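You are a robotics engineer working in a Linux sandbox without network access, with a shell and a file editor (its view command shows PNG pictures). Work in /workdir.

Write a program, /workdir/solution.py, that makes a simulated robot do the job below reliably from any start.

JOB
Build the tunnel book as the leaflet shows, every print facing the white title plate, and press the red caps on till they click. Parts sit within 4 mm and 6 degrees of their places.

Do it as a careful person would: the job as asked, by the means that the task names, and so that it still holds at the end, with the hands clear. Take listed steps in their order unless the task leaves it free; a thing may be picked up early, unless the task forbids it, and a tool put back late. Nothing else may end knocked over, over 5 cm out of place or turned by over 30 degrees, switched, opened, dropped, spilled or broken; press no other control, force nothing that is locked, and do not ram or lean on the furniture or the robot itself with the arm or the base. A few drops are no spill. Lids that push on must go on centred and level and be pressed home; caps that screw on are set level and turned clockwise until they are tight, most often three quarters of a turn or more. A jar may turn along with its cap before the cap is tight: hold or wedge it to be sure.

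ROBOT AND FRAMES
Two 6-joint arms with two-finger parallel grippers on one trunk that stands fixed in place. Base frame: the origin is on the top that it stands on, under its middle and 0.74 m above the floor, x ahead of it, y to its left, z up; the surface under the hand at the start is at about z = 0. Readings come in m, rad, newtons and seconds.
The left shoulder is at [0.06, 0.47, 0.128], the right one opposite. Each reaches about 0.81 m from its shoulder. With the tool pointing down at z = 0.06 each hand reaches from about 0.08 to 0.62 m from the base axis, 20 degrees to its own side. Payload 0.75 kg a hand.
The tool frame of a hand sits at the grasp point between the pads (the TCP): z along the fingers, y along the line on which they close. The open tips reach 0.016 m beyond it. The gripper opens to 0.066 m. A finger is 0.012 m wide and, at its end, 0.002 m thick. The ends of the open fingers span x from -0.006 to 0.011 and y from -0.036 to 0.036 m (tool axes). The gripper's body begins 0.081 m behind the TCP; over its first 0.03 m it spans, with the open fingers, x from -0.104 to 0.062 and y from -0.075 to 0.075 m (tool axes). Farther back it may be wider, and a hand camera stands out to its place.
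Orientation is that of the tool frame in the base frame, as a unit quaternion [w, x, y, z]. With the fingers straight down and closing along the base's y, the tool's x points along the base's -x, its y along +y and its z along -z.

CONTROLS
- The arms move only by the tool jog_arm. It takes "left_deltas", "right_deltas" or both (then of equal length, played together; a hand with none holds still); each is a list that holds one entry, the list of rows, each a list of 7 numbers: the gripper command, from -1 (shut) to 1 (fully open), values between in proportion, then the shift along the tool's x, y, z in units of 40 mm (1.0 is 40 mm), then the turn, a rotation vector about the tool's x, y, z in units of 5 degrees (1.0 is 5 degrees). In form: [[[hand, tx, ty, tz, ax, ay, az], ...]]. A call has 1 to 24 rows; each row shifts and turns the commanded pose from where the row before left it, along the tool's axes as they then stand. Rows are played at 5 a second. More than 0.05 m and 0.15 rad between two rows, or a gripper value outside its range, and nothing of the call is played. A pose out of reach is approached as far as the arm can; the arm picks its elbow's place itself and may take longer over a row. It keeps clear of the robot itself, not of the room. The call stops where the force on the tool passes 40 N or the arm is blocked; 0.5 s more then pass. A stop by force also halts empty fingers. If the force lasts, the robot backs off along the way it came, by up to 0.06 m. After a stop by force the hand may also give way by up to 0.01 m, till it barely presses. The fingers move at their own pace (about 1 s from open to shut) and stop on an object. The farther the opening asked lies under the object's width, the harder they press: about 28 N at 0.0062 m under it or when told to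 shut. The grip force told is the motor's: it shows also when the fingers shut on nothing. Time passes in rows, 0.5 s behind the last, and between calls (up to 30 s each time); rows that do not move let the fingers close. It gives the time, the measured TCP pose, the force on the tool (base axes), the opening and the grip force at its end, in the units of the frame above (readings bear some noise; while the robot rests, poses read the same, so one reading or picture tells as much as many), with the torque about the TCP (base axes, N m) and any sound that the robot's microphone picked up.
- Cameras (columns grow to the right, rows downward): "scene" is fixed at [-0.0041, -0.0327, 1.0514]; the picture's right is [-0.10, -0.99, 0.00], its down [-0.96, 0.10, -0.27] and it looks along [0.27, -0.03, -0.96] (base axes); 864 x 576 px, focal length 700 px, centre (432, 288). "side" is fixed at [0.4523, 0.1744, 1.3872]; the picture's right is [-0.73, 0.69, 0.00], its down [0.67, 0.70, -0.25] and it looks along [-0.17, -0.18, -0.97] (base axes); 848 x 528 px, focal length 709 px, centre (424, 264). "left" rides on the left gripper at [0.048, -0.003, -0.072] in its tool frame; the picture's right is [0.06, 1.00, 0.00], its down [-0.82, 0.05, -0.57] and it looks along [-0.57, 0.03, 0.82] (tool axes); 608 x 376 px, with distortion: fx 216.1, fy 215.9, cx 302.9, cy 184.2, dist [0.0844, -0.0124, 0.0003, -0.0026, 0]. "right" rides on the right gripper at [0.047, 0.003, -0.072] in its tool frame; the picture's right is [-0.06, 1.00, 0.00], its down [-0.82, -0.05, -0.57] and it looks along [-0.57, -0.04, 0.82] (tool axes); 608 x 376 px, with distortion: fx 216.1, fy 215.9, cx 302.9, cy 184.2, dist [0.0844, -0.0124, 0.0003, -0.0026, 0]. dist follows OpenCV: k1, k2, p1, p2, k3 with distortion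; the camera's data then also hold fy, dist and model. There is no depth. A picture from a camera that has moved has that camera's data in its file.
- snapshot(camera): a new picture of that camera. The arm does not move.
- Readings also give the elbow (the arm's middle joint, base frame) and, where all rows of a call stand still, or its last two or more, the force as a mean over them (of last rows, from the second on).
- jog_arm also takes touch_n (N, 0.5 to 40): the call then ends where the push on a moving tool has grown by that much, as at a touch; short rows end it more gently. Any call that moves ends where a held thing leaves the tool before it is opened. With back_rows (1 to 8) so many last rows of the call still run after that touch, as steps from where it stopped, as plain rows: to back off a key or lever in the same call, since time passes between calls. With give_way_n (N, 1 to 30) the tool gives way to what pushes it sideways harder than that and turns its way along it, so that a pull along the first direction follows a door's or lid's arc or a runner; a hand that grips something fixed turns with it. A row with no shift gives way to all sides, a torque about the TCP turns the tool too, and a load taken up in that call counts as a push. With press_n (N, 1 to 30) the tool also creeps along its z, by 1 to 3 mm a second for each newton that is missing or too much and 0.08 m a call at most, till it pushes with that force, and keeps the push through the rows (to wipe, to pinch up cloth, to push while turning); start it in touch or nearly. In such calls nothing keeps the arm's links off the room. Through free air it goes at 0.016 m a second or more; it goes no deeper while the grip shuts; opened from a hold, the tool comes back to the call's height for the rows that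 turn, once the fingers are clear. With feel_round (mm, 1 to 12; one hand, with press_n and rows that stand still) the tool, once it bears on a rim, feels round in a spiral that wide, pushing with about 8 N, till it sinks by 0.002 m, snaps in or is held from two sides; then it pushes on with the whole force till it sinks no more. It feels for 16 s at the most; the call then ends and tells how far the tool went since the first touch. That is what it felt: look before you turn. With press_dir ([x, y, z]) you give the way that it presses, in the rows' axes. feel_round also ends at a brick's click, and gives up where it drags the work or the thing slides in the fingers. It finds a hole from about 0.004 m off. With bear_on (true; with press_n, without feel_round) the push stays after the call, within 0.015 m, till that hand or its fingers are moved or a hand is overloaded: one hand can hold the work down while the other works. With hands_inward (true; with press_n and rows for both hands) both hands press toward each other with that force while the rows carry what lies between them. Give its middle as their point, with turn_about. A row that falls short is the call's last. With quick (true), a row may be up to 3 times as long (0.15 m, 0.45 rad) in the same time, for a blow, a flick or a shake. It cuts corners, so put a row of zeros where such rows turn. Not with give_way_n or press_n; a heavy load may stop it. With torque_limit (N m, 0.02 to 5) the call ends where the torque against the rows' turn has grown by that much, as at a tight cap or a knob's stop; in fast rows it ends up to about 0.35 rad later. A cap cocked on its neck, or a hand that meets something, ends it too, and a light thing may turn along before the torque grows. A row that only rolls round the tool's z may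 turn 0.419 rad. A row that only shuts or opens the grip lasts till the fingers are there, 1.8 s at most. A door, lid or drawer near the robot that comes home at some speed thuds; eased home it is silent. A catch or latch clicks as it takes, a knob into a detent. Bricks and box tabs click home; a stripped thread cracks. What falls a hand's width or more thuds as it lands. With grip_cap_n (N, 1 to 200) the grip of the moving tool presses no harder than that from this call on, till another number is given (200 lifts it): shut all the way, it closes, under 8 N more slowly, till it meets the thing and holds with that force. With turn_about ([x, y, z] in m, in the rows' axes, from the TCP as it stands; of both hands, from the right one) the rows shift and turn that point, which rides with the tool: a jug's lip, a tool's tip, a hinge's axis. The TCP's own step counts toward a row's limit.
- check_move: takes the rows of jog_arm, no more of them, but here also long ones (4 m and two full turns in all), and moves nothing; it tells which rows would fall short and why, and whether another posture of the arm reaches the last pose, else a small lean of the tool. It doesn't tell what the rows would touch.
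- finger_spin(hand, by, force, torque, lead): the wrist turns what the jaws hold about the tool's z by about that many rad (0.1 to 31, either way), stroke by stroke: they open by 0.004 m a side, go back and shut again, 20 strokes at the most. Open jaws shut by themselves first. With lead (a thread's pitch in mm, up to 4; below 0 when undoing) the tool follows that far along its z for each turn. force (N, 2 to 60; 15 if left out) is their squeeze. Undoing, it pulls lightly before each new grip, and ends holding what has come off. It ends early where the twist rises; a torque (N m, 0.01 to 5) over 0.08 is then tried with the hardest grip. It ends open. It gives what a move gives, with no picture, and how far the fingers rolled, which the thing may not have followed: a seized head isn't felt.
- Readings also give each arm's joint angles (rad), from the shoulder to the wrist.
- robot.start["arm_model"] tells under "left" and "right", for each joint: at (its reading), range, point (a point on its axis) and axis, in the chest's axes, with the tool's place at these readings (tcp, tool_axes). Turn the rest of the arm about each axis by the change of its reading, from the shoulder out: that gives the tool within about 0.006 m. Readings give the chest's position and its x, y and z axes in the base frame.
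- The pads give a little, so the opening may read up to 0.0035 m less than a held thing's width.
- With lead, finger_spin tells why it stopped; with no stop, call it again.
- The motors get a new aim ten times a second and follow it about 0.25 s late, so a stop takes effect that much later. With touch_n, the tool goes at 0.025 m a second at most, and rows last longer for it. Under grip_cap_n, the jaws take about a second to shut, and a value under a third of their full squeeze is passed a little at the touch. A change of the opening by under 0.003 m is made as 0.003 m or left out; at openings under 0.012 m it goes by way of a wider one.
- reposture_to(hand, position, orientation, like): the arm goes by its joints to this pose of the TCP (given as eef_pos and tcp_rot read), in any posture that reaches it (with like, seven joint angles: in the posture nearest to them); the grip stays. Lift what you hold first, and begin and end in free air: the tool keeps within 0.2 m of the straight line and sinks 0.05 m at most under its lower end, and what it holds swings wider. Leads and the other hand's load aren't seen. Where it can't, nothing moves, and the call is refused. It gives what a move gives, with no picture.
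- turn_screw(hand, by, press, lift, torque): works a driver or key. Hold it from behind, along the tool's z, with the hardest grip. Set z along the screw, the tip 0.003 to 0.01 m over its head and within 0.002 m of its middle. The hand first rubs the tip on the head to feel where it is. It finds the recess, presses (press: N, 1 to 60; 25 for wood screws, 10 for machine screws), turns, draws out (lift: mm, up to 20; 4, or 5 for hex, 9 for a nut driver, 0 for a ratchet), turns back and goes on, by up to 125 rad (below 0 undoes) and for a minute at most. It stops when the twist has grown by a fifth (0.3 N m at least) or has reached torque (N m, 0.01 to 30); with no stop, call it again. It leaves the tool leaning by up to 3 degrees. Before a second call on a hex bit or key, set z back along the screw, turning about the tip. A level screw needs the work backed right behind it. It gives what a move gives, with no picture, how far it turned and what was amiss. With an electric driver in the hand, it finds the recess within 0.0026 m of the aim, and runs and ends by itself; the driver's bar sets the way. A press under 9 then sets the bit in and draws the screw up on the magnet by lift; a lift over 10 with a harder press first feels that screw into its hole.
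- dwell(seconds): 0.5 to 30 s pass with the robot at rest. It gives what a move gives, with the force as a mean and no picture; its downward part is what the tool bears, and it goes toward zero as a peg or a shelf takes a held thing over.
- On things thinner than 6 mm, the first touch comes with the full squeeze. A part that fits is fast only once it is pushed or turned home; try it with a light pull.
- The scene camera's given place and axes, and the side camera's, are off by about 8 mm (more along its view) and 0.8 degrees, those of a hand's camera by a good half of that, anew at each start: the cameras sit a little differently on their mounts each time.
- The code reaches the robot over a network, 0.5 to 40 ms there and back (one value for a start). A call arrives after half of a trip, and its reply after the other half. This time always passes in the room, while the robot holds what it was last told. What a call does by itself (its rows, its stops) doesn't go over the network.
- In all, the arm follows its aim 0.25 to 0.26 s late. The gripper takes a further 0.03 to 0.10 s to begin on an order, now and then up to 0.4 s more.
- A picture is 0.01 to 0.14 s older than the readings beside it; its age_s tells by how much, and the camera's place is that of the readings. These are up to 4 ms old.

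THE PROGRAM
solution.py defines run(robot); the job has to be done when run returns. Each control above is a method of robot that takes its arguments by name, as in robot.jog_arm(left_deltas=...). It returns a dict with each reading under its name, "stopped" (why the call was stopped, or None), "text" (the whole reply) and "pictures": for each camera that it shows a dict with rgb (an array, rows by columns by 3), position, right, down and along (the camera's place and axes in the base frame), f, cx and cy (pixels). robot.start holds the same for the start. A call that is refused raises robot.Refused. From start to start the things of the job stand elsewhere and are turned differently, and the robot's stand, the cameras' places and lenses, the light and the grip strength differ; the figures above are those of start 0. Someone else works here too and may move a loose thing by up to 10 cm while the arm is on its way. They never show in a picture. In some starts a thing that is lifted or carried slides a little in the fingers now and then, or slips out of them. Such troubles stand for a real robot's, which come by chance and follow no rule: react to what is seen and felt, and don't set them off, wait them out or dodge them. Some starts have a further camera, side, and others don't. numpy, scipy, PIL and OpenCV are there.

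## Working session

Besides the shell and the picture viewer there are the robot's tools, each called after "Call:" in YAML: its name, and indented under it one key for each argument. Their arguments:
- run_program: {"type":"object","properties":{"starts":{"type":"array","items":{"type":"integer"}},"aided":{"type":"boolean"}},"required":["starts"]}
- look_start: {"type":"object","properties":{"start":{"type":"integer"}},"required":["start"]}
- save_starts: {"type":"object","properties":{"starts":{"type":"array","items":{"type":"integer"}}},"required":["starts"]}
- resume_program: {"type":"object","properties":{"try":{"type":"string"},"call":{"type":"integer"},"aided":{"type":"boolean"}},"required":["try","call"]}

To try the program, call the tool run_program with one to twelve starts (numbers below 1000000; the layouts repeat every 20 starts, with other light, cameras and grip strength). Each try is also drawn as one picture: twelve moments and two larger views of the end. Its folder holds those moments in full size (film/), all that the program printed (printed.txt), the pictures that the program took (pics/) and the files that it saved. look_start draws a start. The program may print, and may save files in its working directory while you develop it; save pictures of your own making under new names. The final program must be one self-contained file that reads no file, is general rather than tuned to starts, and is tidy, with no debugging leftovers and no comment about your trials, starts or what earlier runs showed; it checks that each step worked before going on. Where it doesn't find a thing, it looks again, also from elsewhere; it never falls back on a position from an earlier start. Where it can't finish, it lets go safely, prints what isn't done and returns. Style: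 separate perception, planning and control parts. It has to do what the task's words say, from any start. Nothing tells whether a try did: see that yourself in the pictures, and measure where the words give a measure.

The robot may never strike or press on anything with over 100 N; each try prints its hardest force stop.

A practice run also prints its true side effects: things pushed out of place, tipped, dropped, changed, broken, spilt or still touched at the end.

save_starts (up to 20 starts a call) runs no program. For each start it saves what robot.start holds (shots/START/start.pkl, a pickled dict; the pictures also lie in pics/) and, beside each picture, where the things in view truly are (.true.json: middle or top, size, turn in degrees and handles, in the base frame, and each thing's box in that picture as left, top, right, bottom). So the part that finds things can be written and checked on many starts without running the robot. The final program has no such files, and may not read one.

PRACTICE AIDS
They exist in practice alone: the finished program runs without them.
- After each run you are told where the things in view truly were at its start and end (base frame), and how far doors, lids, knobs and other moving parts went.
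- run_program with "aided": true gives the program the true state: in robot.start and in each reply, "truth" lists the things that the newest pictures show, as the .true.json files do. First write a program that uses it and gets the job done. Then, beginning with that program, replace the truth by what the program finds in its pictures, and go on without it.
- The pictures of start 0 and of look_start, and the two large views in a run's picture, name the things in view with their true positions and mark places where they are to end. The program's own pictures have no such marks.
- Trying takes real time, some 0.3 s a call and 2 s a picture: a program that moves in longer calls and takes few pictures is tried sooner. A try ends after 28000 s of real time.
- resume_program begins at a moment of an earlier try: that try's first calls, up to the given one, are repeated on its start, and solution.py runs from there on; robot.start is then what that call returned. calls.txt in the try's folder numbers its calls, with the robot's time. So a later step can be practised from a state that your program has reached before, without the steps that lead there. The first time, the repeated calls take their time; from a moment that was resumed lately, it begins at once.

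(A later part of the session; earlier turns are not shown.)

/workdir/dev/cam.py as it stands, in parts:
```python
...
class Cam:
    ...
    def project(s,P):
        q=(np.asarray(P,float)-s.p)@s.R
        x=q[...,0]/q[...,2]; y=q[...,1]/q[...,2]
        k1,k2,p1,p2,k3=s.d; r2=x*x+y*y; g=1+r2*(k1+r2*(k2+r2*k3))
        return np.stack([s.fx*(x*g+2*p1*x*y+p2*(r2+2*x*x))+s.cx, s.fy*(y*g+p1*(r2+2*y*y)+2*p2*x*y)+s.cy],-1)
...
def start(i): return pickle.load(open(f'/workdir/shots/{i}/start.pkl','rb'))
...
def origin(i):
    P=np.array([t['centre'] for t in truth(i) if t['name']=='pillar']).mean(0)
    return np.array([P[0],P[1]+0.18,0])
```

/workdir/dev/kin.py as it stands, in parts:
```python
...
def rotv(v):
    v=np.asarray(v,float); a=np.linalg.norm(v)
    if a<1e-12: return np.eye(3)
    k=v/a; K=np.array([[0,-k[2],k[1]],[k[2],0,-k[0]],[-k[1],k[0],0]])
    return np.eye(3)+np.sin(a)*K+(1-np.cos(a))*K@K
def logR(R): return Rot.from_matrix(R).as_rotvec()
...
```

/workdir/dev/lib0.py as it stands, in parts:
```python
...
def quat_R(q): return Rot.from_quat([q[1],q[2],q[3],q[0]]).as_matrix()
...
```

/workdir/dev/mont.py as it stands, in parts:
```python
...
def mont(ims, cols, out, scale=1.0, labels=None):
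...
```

View /workdir/v/a.png

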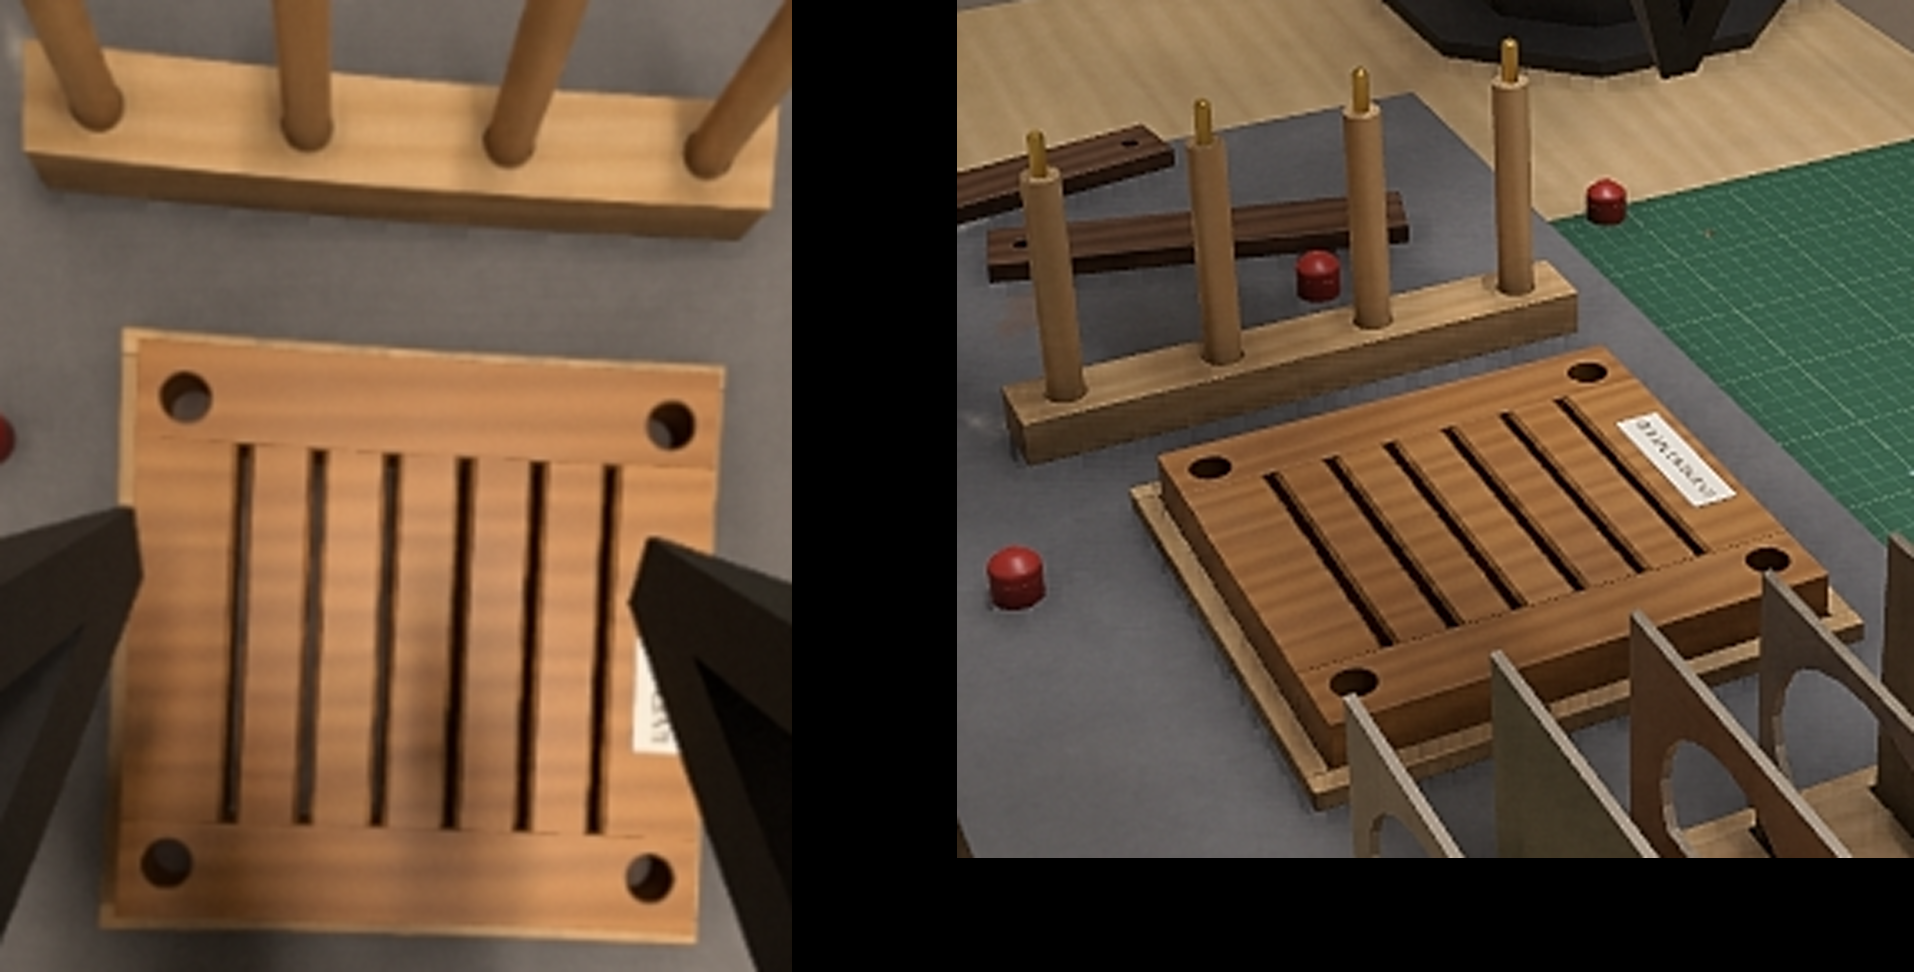

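```bash
cd /workdir; cat > dev/ba.py <<'EOF'
import sys; sys.path.insert(0,'/workdir/dev')
from cam import *; from kin import *; from lib0 import quat_R
from scipy.ndimage import map_coordinates
G=dict(bx=0.0,by=0.0,top=0.038,hx=0.072,hy=0.068,hr=0.0076,s0=0.0,sp=0.022,sw=0.0022,sl=0.056,ch=0.002,
       fx=0.094,fy=0.092,fz=0.026,ox=0.086,oy=0.084,
       px0=-0.1,px1=0.12,py0=-0.165,py1=-0.135,pz=0.038,
       rx0=-0.105,rx1=0.125,ry0=0.166,ry1=0.294,rz=0.033,
       Bx0=-0.135,Bx1=0.185,By0=-0.38,By1=0.38,pr=0.007,ptop=0.123,
       tx0=-0.08,tx1=-0.064,ty=0.03,cz=0.123,cw=0.055,ct=0.0015)
CARDX=0.01+np.arange(-0.1,0.11,0.04); PILX=0.01+np.array([-0.09,-0.03,0.03,0.09])
def seg(a,b,n,side,kind,name):
    a=np.array(a,float);b=np.array(b,float); t=(np.arange(n)+0.5)/n
    return (a+t[:,None]*(b-a),np.tile((b-a)/np.linalg.norm(b-a),(n,1)),np.tile(np.array(side,float),(n,1)),np.full(n,kind),np.full(n,name,dtype='U12'))
def circ(c,r,n,sg,kind,name):
    a=np.arange(n)*2*np.pi/n; u=np.c_[np.cos(a),np.sin(a),0*a]
    return (np.array(c)+r*u,np.c_[-u[:,1],u[:,0],0*a],sg*u,np.full(n,kind),np.full(n,name,dtype='U12'))
def rect(x0,x1,y0,y1,z,n,sg,kind,name,cam=None,z0=None):
    out=[]
    for a,b,nrm in (((x0,y0),(x0,y1),(-1,0)),((x1,y0),(x1,y1),(1,0)),((x0,y0),(x1,y0),(0,-1)),((x0,y1),(x1,y1),(0,1))):
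        zz=z
        if cam is not None and (cam[:2]-a)@np.array(nrm)>0: zz=z0
        out.append(seg((*a,zz),(*b,zz),n,(-sg*nrm[0],-sg*nrm[1],0),kind,name+('lo' if zz!=z else '')))
    return out
def model(g,cam):
    E=[];bx,by=g['bx'],g['by']
    for sx in(-1,1):
        for sy in(-1,1): E.append(circ((bx+sx*g['hx'],by+sy*g['hy'],g['top']),g['hr'],20,1,0,'hole'))
    z=g['top']-g['ch']
    for k in range(6):
        x=bx+g['s0']+(k-2.5)*g['sp']
        for s in(-1,1):
            E.append(seg((x+s*g['sw'],by-0.052,z),(x+s*g['sw'],by+0.052,z),10,(s,0,0),0,'slot'))
            E.append(seg((x-0.0005,by+s*g['sl'],g['top']),(x+0.0005,by+s*g['sl'],g['top']),1,(0,s,0),0,'slotend'))
    E+=rect(bx+g['tx0'],bx+g['tx1'],by-g['ty'],by+g['ty'],g['top'],6,1,1,'plate')
    for a,b,n,h,f in (((-1,-1),(-1,1),(-1,0),'ox','fx'),((1,-1),(1,1),(1,0),'ox','fx'),((-1,-1),(1,-1),(0,-1),'oy','fy'),((-1,1),(1,1),(0,1),'oy','fy')):
        c=(cam[:2]-[bx,by])@np.array(n)
        # silhouette against the board: base top, fence top or fence foot
        if c>G[f]: zz,hx,hy,nm=0.018,g['fx'],g['fy'],'fencelo'
        elif (G[f]-c)/(cam[2]-G['fz'])>(G[h]-c)/(cam[2]-G['top']): zz,hx,hy,nm=g['fz'],g['fx'],g['fy'],'fence'
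        else: zz,hx,hy,nm=g['top'],g['ox'],g['oy'],'basetop'
        E.append(seg((bx+a[0]*hx,by+a[1]*hy,zz),(bx+b[0]*hx,by+b[1]*hy,zz),12,(-n[0],-n[1],0),0,nm))
    E+=rect(g['px0'],g['px1'],g['py0'],g['py1'],g['pz'],10,1,0,'holder',cam,0.018)
    E+=rect(g['rx0'],g['rx1'],g['ry0'],g['ry1'],g['rz'],12,1,0,'rack',cam,0.018)
    E+=rect(g['Bx0'],g['Bx1'],g['By0'],g['By1'],0.018,30,0,2,'board')
    for x in PILX:
        c=np.array([x,-0.15]); d=cam[:2]-c; D=np.linalg.norm(d)
        for s in(-1,1):
            an=np.arctan2(d[1],d[0])+s*np.arccos(min(1,0.007/D)); u=np.array([np.cos(an),np.sin(an),0])
            p=np.r_[c,0]+g['pr']*u
            E.append(seg(p+[0,0,0.06],p+[0,0,0.118],6,-u,0,'pillar'))
    for x in CARDX:
        for s in(-1,1):
            E.append(seg((x+s*g['ct'],0.18,0.1232),(x+s*g['ct'],0.28,0.1232),8,(-s,0,0),1,'cardtop'))
            E.append(seg((x-0.0005,0.23+s*g['cw'],0.1232),(x+0.0005,0.23+s*g['cw'],0.1232),1,(0,-s,0),1,'cardend'))
    return [np.concatenate(a) for a in zip(*E)]
def boxes(g):
    B=[((-g['ox'],-g['oy'],0.018),(g['ox'],g['oy'],0.034)),((g['px0'],g['py0'],0.018),(g['px1'],g['py1'],g['pz'])),((g['rx0'],g['ry0'],0.018),(g['rx1'],g['ry1'],g['rz']))]
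    B+=[((x-0.002,0.174,0.018),(x+0.002,0.286,0.1232)) for x in CARDX]+[((x-0.008,-0.158,0.018),(x+0.008,-0.142,0.141)) for x in PILX]
    return np.array(B)
def hidden(c,X,B,eps=0.006):
    d=X-c; L=np.linalg.norm(d,axis=1)
    with np.errstate(divide='ignore',invalid='ignore'):
        t0=(B[None,:,0]-c)/d[:,None]; t1=(B[None,:,1]-c)/d[:,None]
    tn=np.minimum(t0,t1).max(2); tf=np.maximum(t0,t1).min(2)
    inside=((X[:,None]>B[None,:,0]-0.002)&(X[:,None]<B[None,:,1]+0.002)).all(2)
    return ((tn<tf)&(tn>0)&(tn<1-eps/L[:,None])&~inside).any(1)
def chans(rgb):
    f=rgb.astype(np.float32); return [cv2.GaussianBlur(c,(0,0),0.6) for c in (f[...,0]-f[...,2],f[...,2],)]+[cv2.GaussianBlur(f[...,0]-f[...,2],(0,0),0.6)]
def free_mask(c,hand):
    m=np.full(c.rgb.shape[:2],1,np.uint8)
    if hand:
        d=(cv2.GaussianBlur(c.rgb,(0,0),1).max(2)<62).astype(np.uint8); d=cv2.morphologyEx(d,cv2.MORPH_OPEN,np.ones((9,9),np.uint8)); d[:135]=0
        m[cv2.dilate(d,np.ones((13,13),np.uint8))>0]=0
    m[:4]=0;m[-4:]=0;m[:,:4]=0;m[:,-4:]=0
    return m
def normals(c,X,T,S):
    uv=c.project(X); t=c.project(X+1e-4*T)-uv; n=np.c_[-t[:,1],t[:,0]]; n/=np.linalg.norm(n,axis=1)[:,None]+1e-12
    sg=np.sign(((c.project(X+1e-4*S)-uv)*n).sum(1)); return uv,n*np.where(sg==0,1,sg)[:,None]
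def measure(c,M,rng,sel=None):
    X,T,S,K,N=M; q=(X-c.p)@c.R; ok=(q[:,2]>0.02)&(np.hypot(q[:,0],q[:,1])<1.9*q[:,2])&~hidden(c.p,X,boxes(G))
    uv,n=normals(c,X,T,S); h,w=c.mask.shape
    ok&=(uv[:,0]>0)&(uv[:,0]<w-1)&(uv[:,1]>0)&(uv[:,1]<h-1)
    if sel is not None: ok&=sel
    i=np.flatnonzero(ok); i=i[c.mask[uv[i,1].astype(int),uv[i,0].astype(int)]>0]
    if len(i)==0: return i,uv[i],n[i],np.zeros(0)
    s=np.arange(-rng-1,rng+1.01,0.5); P=uv[i,None]+s[None,:,None]*n[i,None]; t=np.c_[-n[i,1],n[i,0]]
    prof=np.zeros((len(i),len(s)))
    for k in range(3):
        j=K[i]==k
        if j.any():
            for o in(-0.8,0,0.8):
                Q=P[j]+o*t[j,None]; prof[j]+=map_coordinates(c.ch[k],[Q[...,1],Q[...,0]],order=3,prefilter=False,mode='nearest')/3
    gr=prof[:,2:]-prof[:,:-2]; gr[K[i]==2]=np.abs(gr[K[i]==2]); s=s[1:-1]
    m=np.argmax(gr[:,1:-1]*np.exp(-0.5*(s[1:-1]/(1.2*rng))**2),1)+1; r=np.arange(len(i))
    for _ in range(2): m=np.clip(m+(gr[r,m+1]>gr[r,m])-(gr[r,m-1]>gr[r,m]).astype(int),1,len(s)-2)
    a,b,d=gr[r,m-1],gr[r,m],gr[r,m+1]; good=(b>=a)&(b>=d)&(b>3.5)
    off=s[m]+0.25*(a-d)/np.minimum(a-2*b+d,-1e-6)
    return i[good],(uv[i]+off[:,None]*n[i])[good],n[i][good],b[good]
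def perturb(c,d):
    c.p=c.p+d[:3]; c.R=rotv(d[3:])@c.R
def jac(c,X,n):
    uv=c.project(X); D=np.stack([((c.project(X+1e-5*e)-uv)*n).sum(1)/1e-5 for e in np.eye(3)],1)
    return uv,D,np.c_[-D,-np.cross(X-c.p,D)]
def fit(c,rngs,names=None):
    p0=c.p.copy()
    for rng in rngs:
        M=model(G,c.p); i,z,n,st=measure(c,M,rng,None if names is None else np.isin(M[4],names))
        if len(i)<20: return 0,9
        for it in range(4):
            uv,D,J=jac(c,M[0][i],n); r=((z-uv)*n).sum(1); w=1/(1+(r/(0.2*rng+0.1))**2)
            H=J.T@(J*w[:,None])+np.diag([1/0.005**2]*3+[1/0.1**2]*3); perturb(c,np.linalg.solve(H,J.T@(w*r)+np.r_[(p0-c.p)/0.005**2,0,0,0]))
    return (np.abs(r)<0.7).sum(),np.median(np.abs(r))
def coarse(c,span=26):
    M=model(G,c.p); X,T,S,K,N=M; q=(X-c.p)@c.R
    ok=(q[:,2]>0.02)&(np.hypot(q[:,0],q[:,1])<1.5*q[:,2])&~hidden(c.p,X,boxes(G))&(K==0)&(N!='slot')
    X,T,S=X[ok],T[ok],S[ok]; im=cv2.GaussianBlur(c.ch[0],(0,0),2); m=cv2.erode(c.mask,np.ones((5,5),np.uint8))
    gx=cv2.Sobel(im,-1,1,0)/8*m; gy=cv2.Sobel(im,-1,0,1)/8*m; h,w=gx.shape
    R0=c.R.copy(); best=(-1,None); a=np.arange(-span,span+1,3)/c.fx
    for roll in np.radians(np.arange(-6,6.1,2))*(216/c.fx):
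        for ax in a:
            c.R=R0@rotv([ax,0,roll]); uv0,n=normals(c,X,T,S)
            q=(X-c.p)@c.R
            Rs=np.array([rotv([0,ay,0]) for ay in a]); uv=c.project(np.einsum('nj,ajk->ank',q,Rs)@c.R.T+c.p)
            u=np.clip(uv[...,0].round().astype(int),0,w-1); v=np.clip(uv[...,1].round().astype(int),0,h-1)
            sc=np.clip(gx[v,u]*n[:,0]+gy[v,u]*n[:,1],-3,8).sum(1); k=sc.argmax()
            if sc[k]>best[0]: best=(sc[k],c.R@Rs[k])
    c.R=best[1]
def load(pic,O,hand):
    c=Cam(pic); c.p=c.p-O; c.p0=c.p.copy(); c.R0=c.R.copy(); c.ch=chans(c.rgb); c.mask=free_mask(c,hand); return c
def draw(c,sc=2):
    im=cv2.resize(c.rgb[:,:,::-1],None,fx=sc,fy=sc,interpolation=cv2.INTER_CUBIC); M=model(G,c.p); i,z,n,st=measure(c,M,2)
    r=((z-c.project(M[0][i]))*n).sum(1)
    for p,e in zip(c.project(M[0][i]),r): cv2.circle(im,tuple((((p+0.5)*sc-0.5)*16).astype(int)),24,(0,255,0) if abs(e)<0.6 else (255,0,255),-1,cv2.LINE_AA,4)
    return im
def views(run,st):
    L=pickle.load(open(f'/workdir/runs/{run}/log.pkl','rb')); O=origin(st)+[-0.01,-0.03,0]; V=[]; last=None; prev=None
    for e in L['log']:
        if e['name']!='snapshot': prev=last; last=e; continue
        h=e['kw']['camera']
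        if h not in('left','right'): continue
        c=load(e['out']['pictures'][h],O,True); c.h=h; c.e=last; c.prev=prev; c.O=O; c.start=L['start']; V.append(c)
    return V
def bundle(V,free,iters=3,rng=2):
    for it in range(iters):
        k=len(free); H=np.zeros((k,k)); b=np.zeros(k); res={}
        for c in V:
            M=model(G,c.p); i,z,n,st=measure(c,M,rng)
            uv,D,J=jac(c,M[0][i],n); r=((z-uv)*n).sum(1); w=1/(1+(r/(0.2*rng))**2)
            A=np.stack([((model({**G,f:G[f]+1e-5},c.p)[0][i]-M[0][i])*D).sum(1)/1e-5 for f in free],1)
            Hp=np.linalg.inv(J.T@(J*w[:,None])+np.eye(6)); C=A.T@(J*w[:,None])
            H+=A.T@(A*w[:,None])-C@Hp@C.T; b+=A.T@(w*r)-C@Hp@J.T@(w*r)
            for nm in set(M[4][i]): res.setdefault(nm,[]).extend(r[M[4][i]==nm])
        d=np.linalg.solve(H+np.eye(k)*1e4,b)
        for f,v in zip(free,d): G[f]+=v
        for c in V: fit(c,[rng,rng])
    print({str(k):(len(v),round(float(np.median(v)),2),round(float(np.median(np.abs(v))),2)) for k,v in res.items()})
    print({f:round(float(G[f])*1e3,2) for f in G})
EOF
python3 -c "
import sys; sys.path.insert(0,'dev')
from ba import *; from mont import mont; import time
V=views('004_start0',0); print(len(V))
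V=V[:17]+V[26:40]
t=time.time()
for c in V:
    coarse(c); fit(c,[8,6,4],['hole','fence','basetop','fencelo','holder','rack','pillar','holderlo','racklo']); print(fit(c,[4,3,2]), (c.p-c.p0).round(4), np.degrees(logR(c.R@c.R0.T)).round(2))
print(time.time()-t)
mont([draw(c,1.5) for c in (V[0],V[16],V[18],V[-1])],2,'v/a.png')
"
```

```text
98
(np.int64(247), np.float64(0.3694475113400919)) [0.0039 0.0007 0.0043] [ 0.63  0.72 -0.27]
(np.int64(207), np.float64(0.3491293524525615)) [0.0003 0.0052 0.0006] [-0.77  0.21 -0.05]
(np.int64(214), np.float64(0.31853824555922616)) [0.004  0.0082 0.0014] [-1.17  0.82 -0.29]
(np.int64(216), np.float64(0.36721285865209374)) [ 0.0068  0.0132 -0.0031] [-1.95  1.53 -0.12]
(np.int64(175), np.float64(0.4488802250635852)) [ 0.0054 -0.0008  0.0021] [ 0.95  1.03 -0.1 ]
(np.int64(234), np.float64(0.3412940046229551)) [ 0.0039 -0.0037  0.0027] [ 1.22  0.87 -0.19]
(np.int64(217), np.float64(0.31658813788163087)) [0.0074 0.0008 0.003 ] [ 0.92  1.19 -0.14]
(np.int64(197), np.float64(0.24539510557694866)) [0.0038 0.0019 0.0045] [ 0.59  0.8  -0.2 ]
(np.int64(232), np.float64(0.30954792781475493)) [ 0.007  -0.0014  0.0017] [1.45 1.3  0.29]
(np.int64(215), np.float64(0.3279980574735599)) [0.0055 0.0112 0.0007] [-1.9   0.93 -0.47]
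(np.int64(193), np.float64(0.32141383533089474)) [ 0.0036 -0.0011  0.0036] [ 0.82  0.89 -0.21]
(np.int64(237), np.float64(0.34464161773859514)) [ 0.0081  0.0088 -0.0038] [-1.13  1.66 -0.38]
(np.int64(236), np.float64(0.23444164667687525)) [ 0.0053 -0.0004  0.0023] [ 0.98  0.92 -0.16]
(np.int64(219), np.float64(0.2687141086854233)) [0.0044 0.0016 0.0045] [ 0.54  0.85 -0.45]
(np.int64(210), np.float64(0.34072039256395587)) [0.0057 0.0008 0.0032] [ 0.72  0.89 -0.2 ]
(np.int64(233), np.float64(0.23389805899313393)) [0.0086 0.0039 0.0007] [ 0.04  1.58 -0.43]
(np.int64(208), np.float64(0.33932022209872525)) [0.0045 0.0038 0.0038] [ 0.03  0.86 -0.2 ]
(np.int64(215), np.float64(0.2937115351586753)) [0.0039 0.0029 0.0041] [ 0.2   0.69 -0.18]
(np.int64(215), np.float64(0.30972936026360265)) [0.0039 0.0027 0.0044] [ 0.32  0.67 -0.17]
(np.int64(205), np.float64(0.3283007817987843)) [0.004  0.0033 0.0041] [ 0.17  0.7  -0.17]
(np.int64(185), np.float64(0.4044398103009694)) [-0.0017  0.0074 -0.0015] [-0.78  0.62 -0.18]
(np.int64(159), np.float64(0.32431127785601993)) [-0.0018  0.0054 -0.001 ] [-0.28  0.84  0.04]
(np.int64(154), np.float64(0.4040268715923869)) [0.0009 0.0065 0.0005] [-0.19  1.49 -0.42]
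(np.int64(146), np.float64(0.3896033232349322)) [-0.0003 -0.0037  0.0026] [1.36 0.83 0.03]
(np.int64(186), np.float64(0.369462264215388)) [-0.0001 -0.0007  0.0042] [1.15 1.34 0.  ]
(np.int64(163), np.float64(0.4691611264615698)) [-0.004   0.0071 -0.0014] [-0.86  0.29  0.11]
(np.int64(202), np.float64(0.3848716141526099)) [ 0.0035 -0.0047  0.0011] [ 1.56  0.97 -0.01]
(np.int64(189), np.float64(0.31106260929622637)) [ 0.0051 -0.0039  0.0021] [1.28 1.07 0.1 ]
(np.int64(132), np.float64(0.43666504619606367)) [ 0.0024 -0.0044  0.0022] [1.38 1.26 0.05]
(np.int64(222), np.float64(0.2394861625140289)) [0.001  0.0084 0.0002] [-0.21  1.33 -0.06]
(np.int64(232), np.float64(0.35786737091420284)) [ 0.0052 -0.0045  0.0008] [ 1.47  1.01 -0.01]
4.20305609703064
```

View /workdir/v/a.png

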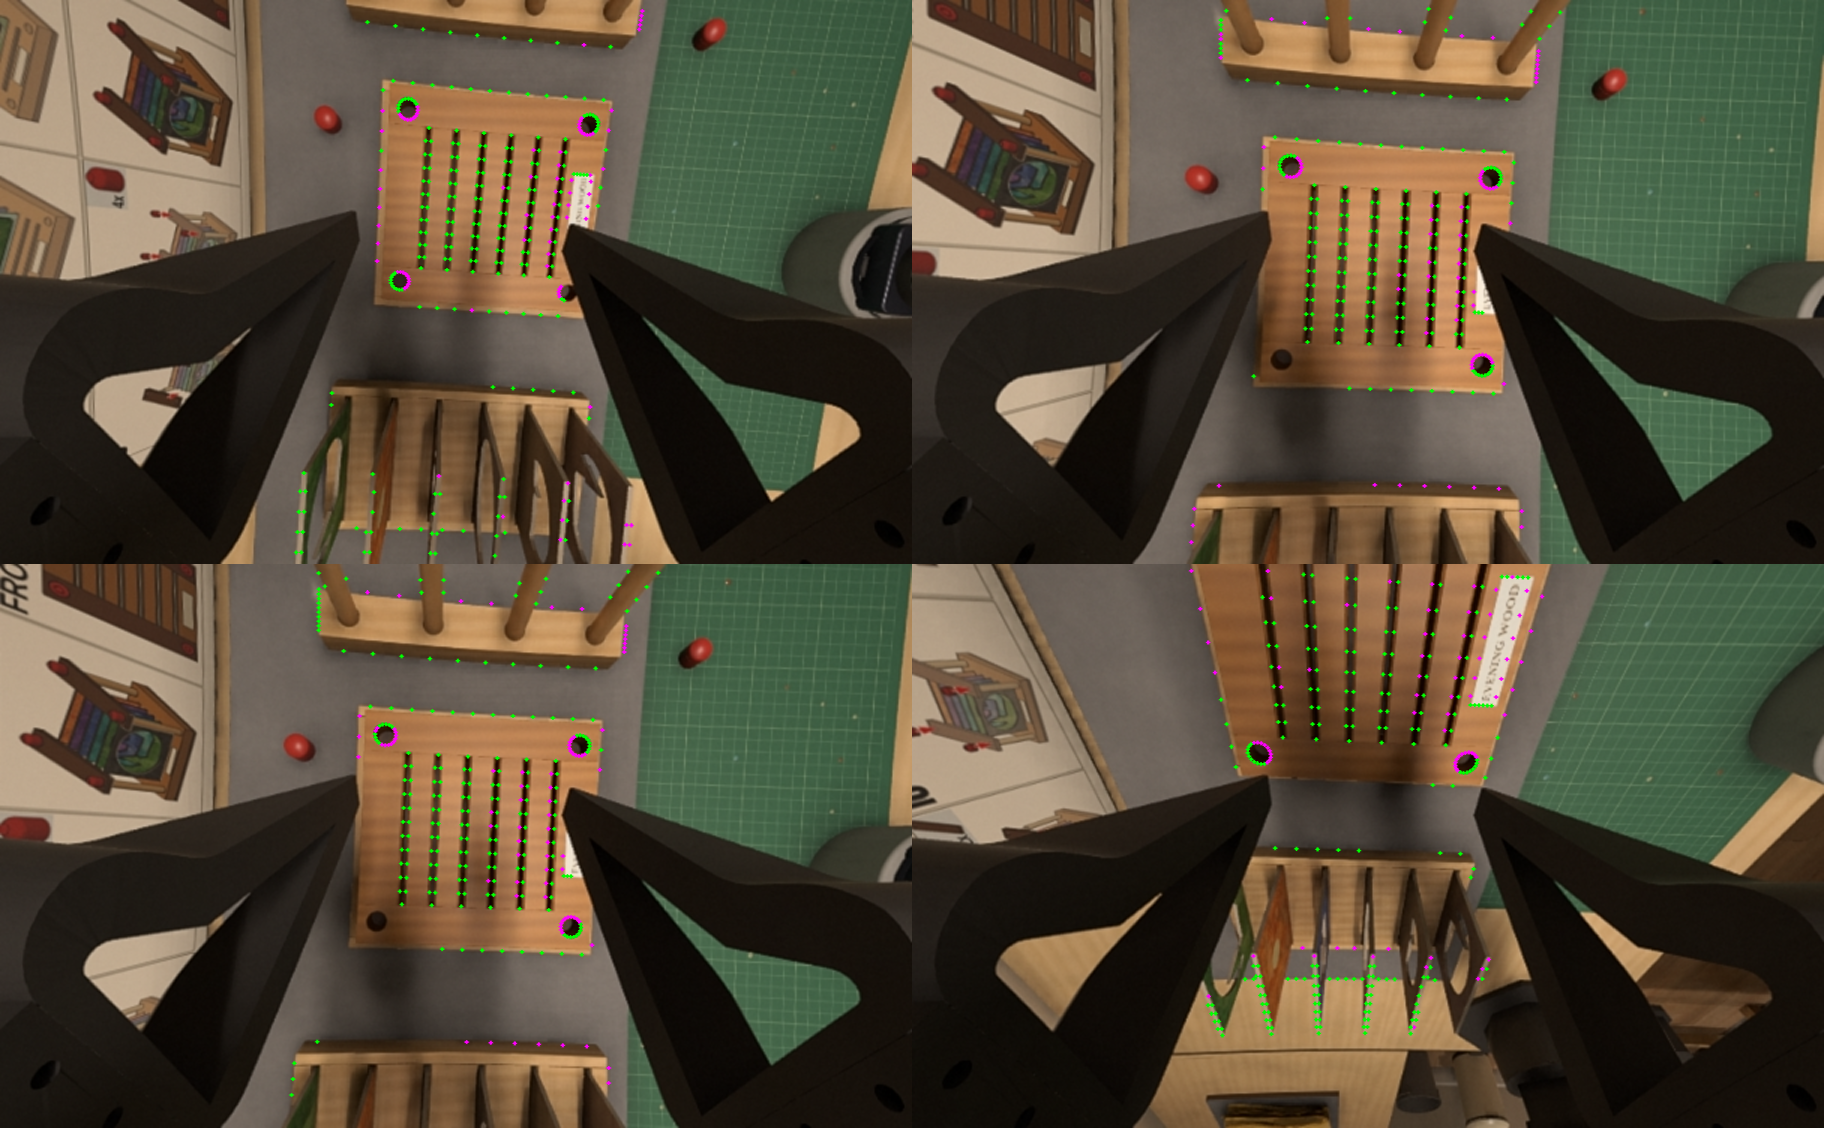

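```bash
cd /workdir; cat > dev/t_ba.py <<'EOF'
import sys; sys.path.insert(0,'/workdir/dev')
from ba import *; from mont import mont; import time
G.update(Bx0=-0.14,Bx1=0.18)
V=[]
for r,s in (('004_start0',0),('004_start4',4),('004_start15',15)):
    W=[c for c in views(r,s) if c.e['tag'] in ('cal','')]
    for c in W:
        coarse(c); fit(c,[8,6,4],['hole','fence','basetop','fencelo','holder','rack','pillar','holderlo','racklo']); n,m=fit(c,[4,3,2])
        c.ch=[a.astype(np.float32) for a in c.ch]
        if n>100: V.append(c)
        else: print('bad',r,c.h,n,m)
for s in range(20):
    c=load(start(s)['pictures']['scene'],origin(s)+[-0.01,-0.03,0],False)
    coarse(c); fit(c,[8,6,4],['hole','fence','basetop','fencelo','holder','rack','pillar','holderlo','racklo']); n,m=fit(c,[4,3,2])
    if n>150: V.append(c)
    else: print('bad',s,n,m)
free=[k for k in G if k not in('cz',)]
bundle(V,free,3,4); bundle(V,free,4,2)
pickle.dump(G,open('dev/G.pkl','wb'))
EOF
time python3 dev/t_ba.py
```

```text
bad 004_start0 left 50 0.6721006966508227
bad 004_start0 left 37 0.38827290244640844
bad 004_start0 left 59 0.6557906935889165
bad 004_start0 right 82 0.6545810115948534
bad 004_start0 right 34 0.8999392080390456
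bad 004_start0 right 50 0.5928927002075222
bad 004_start4 left 47 0.7789428236924489
bad 004_start4 left 81 0.5412666585412687
bad 004_start4 left 29 0.7407824479565568
bad 004_start4 left 24 0.30432942371809113
bad 004_start4 left 30 0.21579077497040253
bad 004_start4 right 92 0.617842898960248
bad 004_start4 right 46 0.38822861722666563
bad 004_start4 right 51 0.8349751175780509
bad 004_start15 left 87 0.37045203536721705
bad 004_start15 left 73 0.44989871064423653
bad 004_start15 left 26 0.3529667045384398
bad 004_start15 left 63 0.5437492863583324
bad 004_start15 right 97 0.4385909987336282
bad 004_start15 right 54 0.7134528045009279
bad 004_start15 right 73 0.7557166581291462
{'board': (3242, 0.29, 0.49), 'plate': (2930, -0.03, 0.2), 'cardtop': (3668, -0.03, 0.16), 'rack': (592, 0.03, 0.18), 'slotend': (1808, -0.0, 0.16), 'fence': (3818, 0.01, 0.15), 'hole': (9830, -0.03, 0.17), 'holder': (1878, 0.07, 0.15), 'racklo': (1214, -0.18, 0.29), 'cardend': (453, -0.18, 0.36), 'slot': (18699, 0.03, 0.16), 'holderlo': (1311, -0.08, 0.24), 'fencelo': (715, 0.06, 0.19), 'basetop': (1531, -0.02, 0.1), 'pillar': (3476, 0.01, 0.14)}
{'bx': 0.08, 'by': -0.07, 'top': 41.68, 'hx': 71.92, 'hy': 67.95, 'hr': 6.97, 's0': -0.11, 'sp': 21.98, 'sw': 2.01, 'sl': 55.57, 'ch': 1.4, 'fx': 94.63, 'fy': 92.67, 'fz': 25.41, 'ox': 85.9, 'oy': 83.8, 'px0': -99.87, 'px1': 120.01, 'py0': -165.09, 'py1': -135.43, 'pz': 35.84, 'rx0': -104.75, 'rx1': 124.95, 'ry0': 165.8, 'ry1': 294.21, 'rz': 34.06, 'Bx0': -139.78, 'Bx1': 189.26, 'By0': -379.5, 'By1': 379.49, 'pr': 6.87, 'ptop': 123.0, 'tx0': -81.21, 'tx1': -65.01, 'ty': 30.19, 'cz': 123.0, 'cw': 55.29, 'ct': 1.64}
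{'board': (3097, -0.01, 0.11), 'plate': (2933, -0.03, 0.15), 'cardtop': (3654, -0.02, 0.11), 'rack': (594, -0.01, 0.1), 'slotend': (1807, -0.01, 0.15), 'fence': (3724, -0.03, 0.09), 'hole': (9836, -0.02, 0.16), 'holder': (1865, -0.01, 0.06), 'racklo': (1216, 0.03, 0.13), 'cardend': (439, -0.03, 0.16), 'slot': (18708, 0.03, 0.16), 'holderlo': (1301, 0.05, 0.14), 'fencelo': (702, 0.28, 0.29), 'basetop': (1618, -0.0, 0.07), 'pillar': (3410, 0.01, 0.11)}
{'bx': 0.09, 'by': -0.09, 'top': 41.96, 'hx': 71.91, 'hy': 67.94, 'hr': 6.97, 's0': -0.13, 'sp': 21.98, 'sw': 2.01, 'sl': 55.57, 'ch': 1.39, 'fx': 94.71, 'fy': 92.74, 'fz': 25.4, 'ox': 85.9, 'oy': 83.76, 'px0': -99.83, 'px1': 120.04, 'py0': -165.08, 'py1': -135.52, 'pz': 36.1, 'rx0': -104.76, 'rx1': 124.91, 'ry0': 165.83, 'ry1': 294.15, 'rz': 34.19, 'Bx0': -139.72, 'Bx1': 189.62, 'By0': -379.41, 'By1': 379.32, 'pr': 6.86, 'ptop': 123.0, 'tx0': -81.21, 'tx1': -65.0, 'ty': 30.19, 'cz': 123.0, 'cw': 55.19, 'ct': 1.62}
real	2m13.360s
user	2m10.199s
sys	0m1.352s
```

```bash
cd /workdir; sed -i 's/^G=dict(bx.*/G=dict(bx=0.0,by=0.0,top=0.042,hx=0.072,hy=0.068,hr=0.00705,s0=0.0,sp=0.022,sw=0.002,sl=0.0556,ch=0.0014,/; s/fx=0.094,fy=0.092,fz=0.026,/fx=0.0948,fy=0.0928,fz=0.0255,/; s/py1=-0.135,pz=0.038/py1=-0.1353,pz=0.036/; s/rz=0.033/rz=0.034/; s/Bx0=-0.135,Bx1=0.185,By0=-0.38,By1=0.38,pr=0.007/Bx0=-0.1398,Bx1=0.1898,By0=-0.3796,By1=0.3796,pr=0.0069/; s/tx0=-0.08,tx1=-0.064,ty=0.03,/tx0=-0.0812,tx1=-0.065,ty=0.0302,/; s/cw=0.055,ct=0.0015/cw=0.0552,ct=0.0016/' dev/ba.py
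cat > dev/t_arm.py <<'EOF'
import sys; sys.path.insert(0,'/workdir/dev')
from ba import *
D=[]
for r,s in (('004_start0',0),('004_start4',4),('004_start15',15)):
    for c in views(r,s):
        coarse(c); fit(c,[8,6,4],['hole','fence','basetop','fencelo','holder','rack','pillar','holderlo','racklo','board']); n,m=fit(c,[4,3,2,2])
        o=c.e['out']; h=c.h; K=Kin(c.start,h); q=np.array(o[h+'_joint angles'])[IDX]; qc,_=K.ik(*c.e['cmd'][h],q)
        D.append(dict(run=r,h=h,n=n,m=m,p=c.p+c.O,R=c.R,p0=c.p0+c.O,R0=c.R0,q=q,qc=qc,qprev=np.array(c.prev['out'][h+'_joint angles'])[IDX],K=K,tag=c.e['tag'],tp=np.array(o[h+'_eef_pos']),tR=quat_R(o[h+'_tcp_rot']),F=o[h+'_ft_force']))
pickle.dump(D,open('dev/D.pkl','wb'))
EOF
python3 dev/t_arm.py; cat > dev/t_arm2.py <<'EOF'
import sys; sys.path.insert(0,'/workdir/dev')
from ba import *
from scipy.optimize import least_squares
np.set_printoptions(precision=1,suppress=True,linewidth=200)
D=pickle.load(open('dev/D.pkl','rb'))
def grav(K,q):
    p,R,P,A=K.fk(q,True)
    coms=[(P[1]+P[2])/2,(P[2]+P[4])/2,P[4]+0.09*R[:,2]-0.01*R[:,0]]; ms=[0.8,0.9,0.9]; first=[1,2,5]
    t=np.zeros(6)
    for c,m,f in zip(coms,ms,first):
        for j in range(f+1): t[j]+=A[j]@np.cross(c-P[j],[0,0,-9.81*m])
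    return t
for run in sorted(set(d['run'] for d in D)):
  for h in('left','right'):
    S=[d for d in D if d['run']==run and d['h']==h and d['n']>150 and d['m']<0.2]
    K=S[0]['K']
    for d in S:
        d['g']=grav(K,d['q']); d['mp']=d['tR'].T@(d['p0']-d['tp']); d['mR']=d['tR'].T@d['R0']
        p,R=K.fk(d['q'])
    mp=np.mean([d['mp'] for d in S],0); mR=Rot.from_matrix([d['mR'] for d in S]).mean().as_matrix()
    def res(x,mode):
        out=[]
        for d in S:
            dq=x[:6].copy()
            if mode>=1: dq+=x[12:18]*d['g']
            if mode>=2: dq+=x[18:24]*np.clip((d['qc']-d['q']-np.array([-1,-10,0,0,-2,0])*1e-3)/np.array([3,15,8,4,4,4])*1e3,-1,1)
            p,R=K.fk(d['q']); p1,R1=K.fk(d['q']+dq)
            dR=R1@R.T; pc=p1+dR@(d['p0']-p)+R1@x[6:9]; Rc=dR@d['R0']@rotv(x[9:12])
            out.append(np.r_[(d['p']-pc)*1e3,logR(d['R']@Rc.T)*200])
        return np.r_[np.ravel(out),x[:6]/0.05,x[6:9]/0.005,x[9:12]/0.008,x[12:18]/0.05,x[18:]/0.02]
    for mode in(0,1,2):
        r=least_squares(res,np.zeros(24),args=(mode,),loss='soft_l1'); e=r.fun[:-24].reshape(-1,6)
        print(run,h,len(S),mode,'rms',np.sqrt((e**2).mean(0)),'off',r.x[:6]*1e3,'cam',r.x[6:12]*1e3,'c',r.x[12:18]*1e3,'b',r.x[18:]*1e3)
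print(mp*1e3,mR*1000)
EOF
python3 dev/t_arm2.py
```

```text
004_start0 left 46 0 rms [0.3 0.5 0.4 0.2 0.3 0.2] off [-10.1   5.9  -9.2   9.8  23.2  -6.1] cam [ 4.8 -1.9 -4.9 -2.6  0.1  0.4] c [0. 0. 0. 0. 0. 0.] b [0. 0. 0. 0. 0. 0.]
004_start0 left 46 1 rms [0.2 0.5 0.2 0.3 0.2 0.1] off [-10.5   9.3 -19.6   9.5  23.1  -7. ] cam [ 5.  -1.7 -5.1 -2.6 -0.4  0.1] c [-0.  -0.3  2.4 -6.5  2.9  1. ] b [0. 0. 0. 0. 0. 0.]
004_start0 left 46 2 rms [0.2 0.5 0.2 0.3 0.2 0.1] off [-10.5   9.3 -19.8   9.5  23.1  -6.9] cam [ 5.  -1.7 -5.1 -2.5 -0.4  0.1] c [-0.  -0.3  2.5 -6.5  3.1  1. ] b [-0.1  0.   0.1 -0.1 -0.   0. ]
004_start0 right 42 0 rms [0.2 0.3 0.3 0.3 0.2 0.2] off [-1.3  6.7 -3.4 -9.6 12.2  9.5] cam [ 2.4  2.4 -4.1 -4.9 -5.1 -3.2] c [0. 0. 0. 0. 0. 0.] b [0. 0. 0. 0. 0. 0.]
004_start0 right 42 1 rms [0.2 0.3 0.2 0.2 0.2 0.1] off [ -1.3   9.2 -14.3 -10.4  12.2   8.6] cam [ 2.5  2.4 -4.5 -5.  -4.6 -3. ] c [ -0.   -0.3   2.8 -10.1  -6.    0.5] b [0. 0. 0. 0. 0. 0.]
004_start0 right 42 2 rms [0.2 0.2 0.2 0.2 0.2 0.1] off [ -1.4   9.1 -15.1  -9.7  12.2   8.6] cam [ 2.5  2.4 -4.5 -4.9 -4.7 -3. ] c [ -0.   -0.3   3.1 -10.1  -6.1   0.2] b [-0.2 -0.2 -0.2 -0.8 -0.1  0. ]
004_start15 left 45 0 rms [0.2 0.3 0.4 0.4 0.3 0.3] off [-14.8  -7.2   2.3  34.2   6.6  21.1] cam [  5.3  -1.1   4.7 -15.7  13.    4.9] c [0. 0. 0. 0. 0. 0.] b [0. 0. 0. 0. 0. 0.]
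004_start15 left 45 1 rms [0.2 0.3 0.4 0.3 0.2 0.3] off [-15.4  -9.7  -5.8  34.7   6.3  20.8] cam [  5.5  -1.    5.1 -15.9  12.5   4.9] c [ 0.   0.2  2.  -1.4  6.1 -3.7] b [0. 0. 0. 0. 0. 0.]
004_start15 left 45 2 rms [0.2 0.3 0.4 0.3 0.2 0.3] off [-15.4 -10.9  -7.2  35.5   7.1  20.7] cam [  5.5  -1.    5.1 -16.   12.2   4.9] c [ 0.   0.4  2.1  3.2  4.8 -5. ] b [-0.1 -0.7 -1.3 -1.  -0.7 -0.4]
004_start15 right 46 0 rms [0.2 0.2 0.2 0.2 0.1 0.1] off [  1.2   4.2  -5.7 -11.7  11.9  20.6] cam [-0.6 -0.2  1.2  5.4  4.4  3.6] c [0. 0. 0. 0. 0. 0.] b [0. 0. 0. 0. 0. 0.]
004_start15 right 46 1 rms [0.2 0.2 0.1 0.1 0.1 0.1] off [  1.1   6.8 -17.  -12.   11.6  20. ] cam [-0.5 -0.2  1.1  5.3  4.4  3.6] c [-0.  -0.4  2.9 -3.7 -3.4  1. ] b [0. 0. 0. 0. 0. 0.]
004_start15 right 46 2 rms [0.2 0.2 0.1 0.1 0.1 0.1] off [  1.1   6.8 -17.1 -12.   11.6  20.1] cam [-0.5 -0.2  1.   5.3  4.4  3.6] c [-0.  -0.4  2.9 -3.5 -3.8  0.2] b [ 0.2 -0.   0.  -0.2 -0.   0.2]
004_start4 left 44 0 rms [0.4 0.3 0.4 0.3 0.3 0.2] off [ 17.7  12.4  -8.4 -51.5   3.1 -15.3] cam [ -6.8   5.    6.2   6.5 -12.4  -6.1] c [0. 0. 0. 0. 0. 0.] b [0. 0. 0. 0. 0. 0.]
004_start4 left 44 1 rms [0.4 0.3 0.3 0.3 0.3 0.1] off [ 17.8  15.6 -17.  -51.7   3.3 -15.4] cam [ -6.7   5.    5.9   6.6 -12.1  -5.9] c [-0.  -0.4  2.2 -0.1 -8.4 -0.9] b [0. 0. 0. 0. 0. 0.]
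004_start4 left 44 2 rms [0.4 0.3 0.3 0.3 0.3 0.1] off [ 17.8  15.3 -17.3 -51.5   3.1 -15.4] cam [ -6.7   5.    5.8   6.7 -12.1  -5.9] c [ 0.  -0.4  2.3  0.6 -7.2 -0.7] b [ 0.1 -0.   0.2 -0.3  0.7 -0.3]
004_start4 right 22 0 rms [0.3 0.2 0.2 0.4 0.2 0.1] off [  4.7   0.2   1.3 -16.6  -2.5  13.1] cam [ 8.8  2.1 -7.5 -4.  -5.7 -3.4] c [0. 0. 0. 0. 0. 0.] b [0. 0. 0. 0. 0. 0.]
004_start4 right 22 1 rms [0.3 0.3 0.2 0.3 0.2 0.2] off [  4.8   1.6 -10.4 -17.3  -2.7  12.6] cam [ 9.   2.  -7.7 -4.2 -6.2 -3.7] c [-0.  -0.2  3.1 -4.5 -8.6  1.5] b [0. 0. 0. 0. 0. 0.]
004_start4 right 22 2 rms [0.3 0.2 0.2 0.3 0.2 0.2] off [  4.9   2.6 -10.  -18.1  -2.9  12.2] cam [ 9.   2.  -7.9 -4.2 -6.1 -3.7] c [-0.  -0.3  2.9 -5.3 -8.7  0.8] b [ 0.3 -0.   0.   1.  -0.2 -0.5]
[ 47.2   2.8 -72. ] [[ -59.1 -816.6 -574.1]
 [ 998.3  -47.5  -35.2]
 [   1.5 -575.2  818. ]]
```

```bash
cd /workdir; cat > dev/t_kp.py <<'EOF'
import sys; sys.path.insert(0,'/workdir/dev')
from cam import *; from kin import *
np.set_printoptions(precision=2,suppress=True,linewidth=200)
def grav(K,q):
    p,R,P,A=K.fk(q,True)
    coms=[(P[1]+P[2])/2,(P[2]+P[4])/2,P[4]+0.09*R[:,2]-0.01*R[:,0]]; ms=[0.8,0.9,0.9]; first=[1,2,5]
    t=np.zeros(6)
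    for c,m,f in zip(coms,ms,first):
        for j in range(f+1): t[j]+=A[j]@np.cross(c-P[j],[0,0,-9.81*m])
    return t
for run in ('004_start0','004_start4','004_start15'):
  L=pickle.load(open(f'runs/{run}/log.pkl','rb'))
  for h in('left','right'):
    K=Kin(L['start'],h); E=[];T=[];Gv=[];DQ=[];prev=None;tags=[]
    for e in L['log']:
        if e['name']=='jog_arm' and h+'_deltas' in e['kw']:
            o=e['out']; q=np.array(o[h+'_joint angles'])[IDX]; qc,er=K.ik(*e['cmd'][h],q)
            if prev is not None and e['tag'] in('cal','step'):
                p,R,J=K.jac(q); T.append(J.T@np.r_[o[h+'_ft_force'],o[h+'_torque']]); E.append(q-qc); Gv.append(grav(K,q)); DQ.append(q-prev); tags.append(e['tag'])
            prev=q
    E,T,Gv,DQ=map(np.array,(E,T,Gv,DQ)); tags=np.array(tags)
    kp=[];sd=[];off=[];up=[];dn=[];su=[];sn=[]
    for j in range(6):
        A=np.c_[E[:,j],np.ones(len(E))]; x=np.linalg.lstsq(A,T[:,j],rcond=None)[0]; kp.append(x[0]); off.append(x[1]); sd.append(np.std(A@x-T[:,j]))
        a=(DQ[:,j]>0.002)&(tags=='step'); b=(DQ[:,j]<-0.002)&(tags=='step'); up.append(E[a,j].mean()); dn.append(E[b,j].mean()); su.append(E[a,j].std()); sn.append(E[b,j].std())
    print(run,h,'kp',np.array(kp),'off',np.array(off),'sd',np.array(sd)); print('    up',np.array(up)*1e3,np.array(su)*1e3,'dn',np.array(dn)*1e3,np.array(sn)*1e3,'g',Gv.mean(0))
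EOF
python3 dev/t_kp.py 2>/dev/null
```

```text
004_start0 left kp [  81.72  -33.02  414.06  -31.43 -330.41    0.15] off [-0.09  0.77  0.5  -0.12  0.88  0.  ] sd [1.09 1.68 2.79 0.32 2.75 0.03]
    up [-1.58 -9.61 -8.42 -5.14 -2.29 -4.47] [0.44 2.98 2.13 0.57 1.   0.7 ] dn [ 3.76 31.77  8.22 -0.56  7.13  1.97] [0.38 1.04 1.55 0.55 1.49 1.1 ] g [ 0.    8.2   4.19 -0.18  0.21 -0.  ]
004_start0 right kp [  99.14    0.3   416.51  -25.88 -222.1    -2.26] off [-0.29  1.06  0.22 -0.28  0.21  0.01] sd [0.87 1.36 1.87 0.29 1.99 0.03]
    up [ -0.92    nan  -7.62 -10.7   -2.7   -0.51] [0.97  nan 1.37 0.58 1.22 1.  ] dn [ 2.89 29.04  7.71 -7.4   5.96  4.22] [0.67 0.62 1.7  0.59 1.06 1.07] g [ 0.    7.29  4.13 -0.2   0.18 -0.  ]
004_start4 left kp [  29.89  -17.43  376.85  -25.39 -112.46   -0.51] off [-0.15  0.87  1.08 -0.13  0.35 -0.  ] sd [0.71 1.38 2.36 0.36 2.16 0.04]
    up [ -3.08    nan -11.47  -2.72   2.15  -1.04] [1.57  nan 2.45 1.47 2.09 2.33] dn [ 0.7  26.02  4.11 -0.25  8.98  2.71] [1.34 2.3  2.45 0.98 1.93 1.85] g [ 0.    6.6   4.14 -0.17  0.21  0.  ]
004_start4 right kp [  40.85   -5.76  335.22  -10.95 -225.67    0.54] off [-0.1   0.64 -0.39 -0.14  0.83 -0.01] sd [0.79 1.52 2.49 0.31 2.18 0.03]
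    up [-1.46 -9.79 -7.68 -9.88  1.66  0.25] [1.19 1.28 2.21 1.49 2.3  1.25] dn [ 4.19 24.76  7.5  -7.07  7.92  5.74] [2.23 0.22 2.39 0.93 1.08 2.53] g [ 0.    7.39  4.18 -0.16  0.23  0.  ]
004_start15 left kp [-1.57 -0.34 -1.77 -0.94  3.89  0.1 ] off [ 0.05  0.46  0.46 -0.01  0.44  0.  ] sd [1.11 1.8  4.2  0.25 3.22 0.03]
    up [ -7.77 -43.51  53.03   8.25 -47.73 -32.8 ] [0.75 1.82 2.3  0.72 1.9  0.54] dn [ -3.2    5.47  69.71  11.49 -39.23 -28.22] [1.07 0.93 3.57 1.24 1.03 1.26] g [ 0.    8.82  4.21 -0.17  0.25  0.  ]
004_start15 right kp [ 135.04   15.51  455.16  -16.79 -160.37   -0.96] off [ 0.26  0.51 -0.43 -0.07  0.41 -0.  ] sd [0.9  1.24 1.41 0.39 1.91 0.04]
    up [-4.03 -8.48 -5.77 -0.57 -3.24 -6.39] [0.62 0.77 0.91 0.24 1.17 1.61] dn [ 0.62   nan  9.29  3.23  4.68 -1.55] [1.1   nan 2.24 0.87 1.18 0.92] g [ 0.    6.51  4.08 -0.23  0.14 -0.  ]
```

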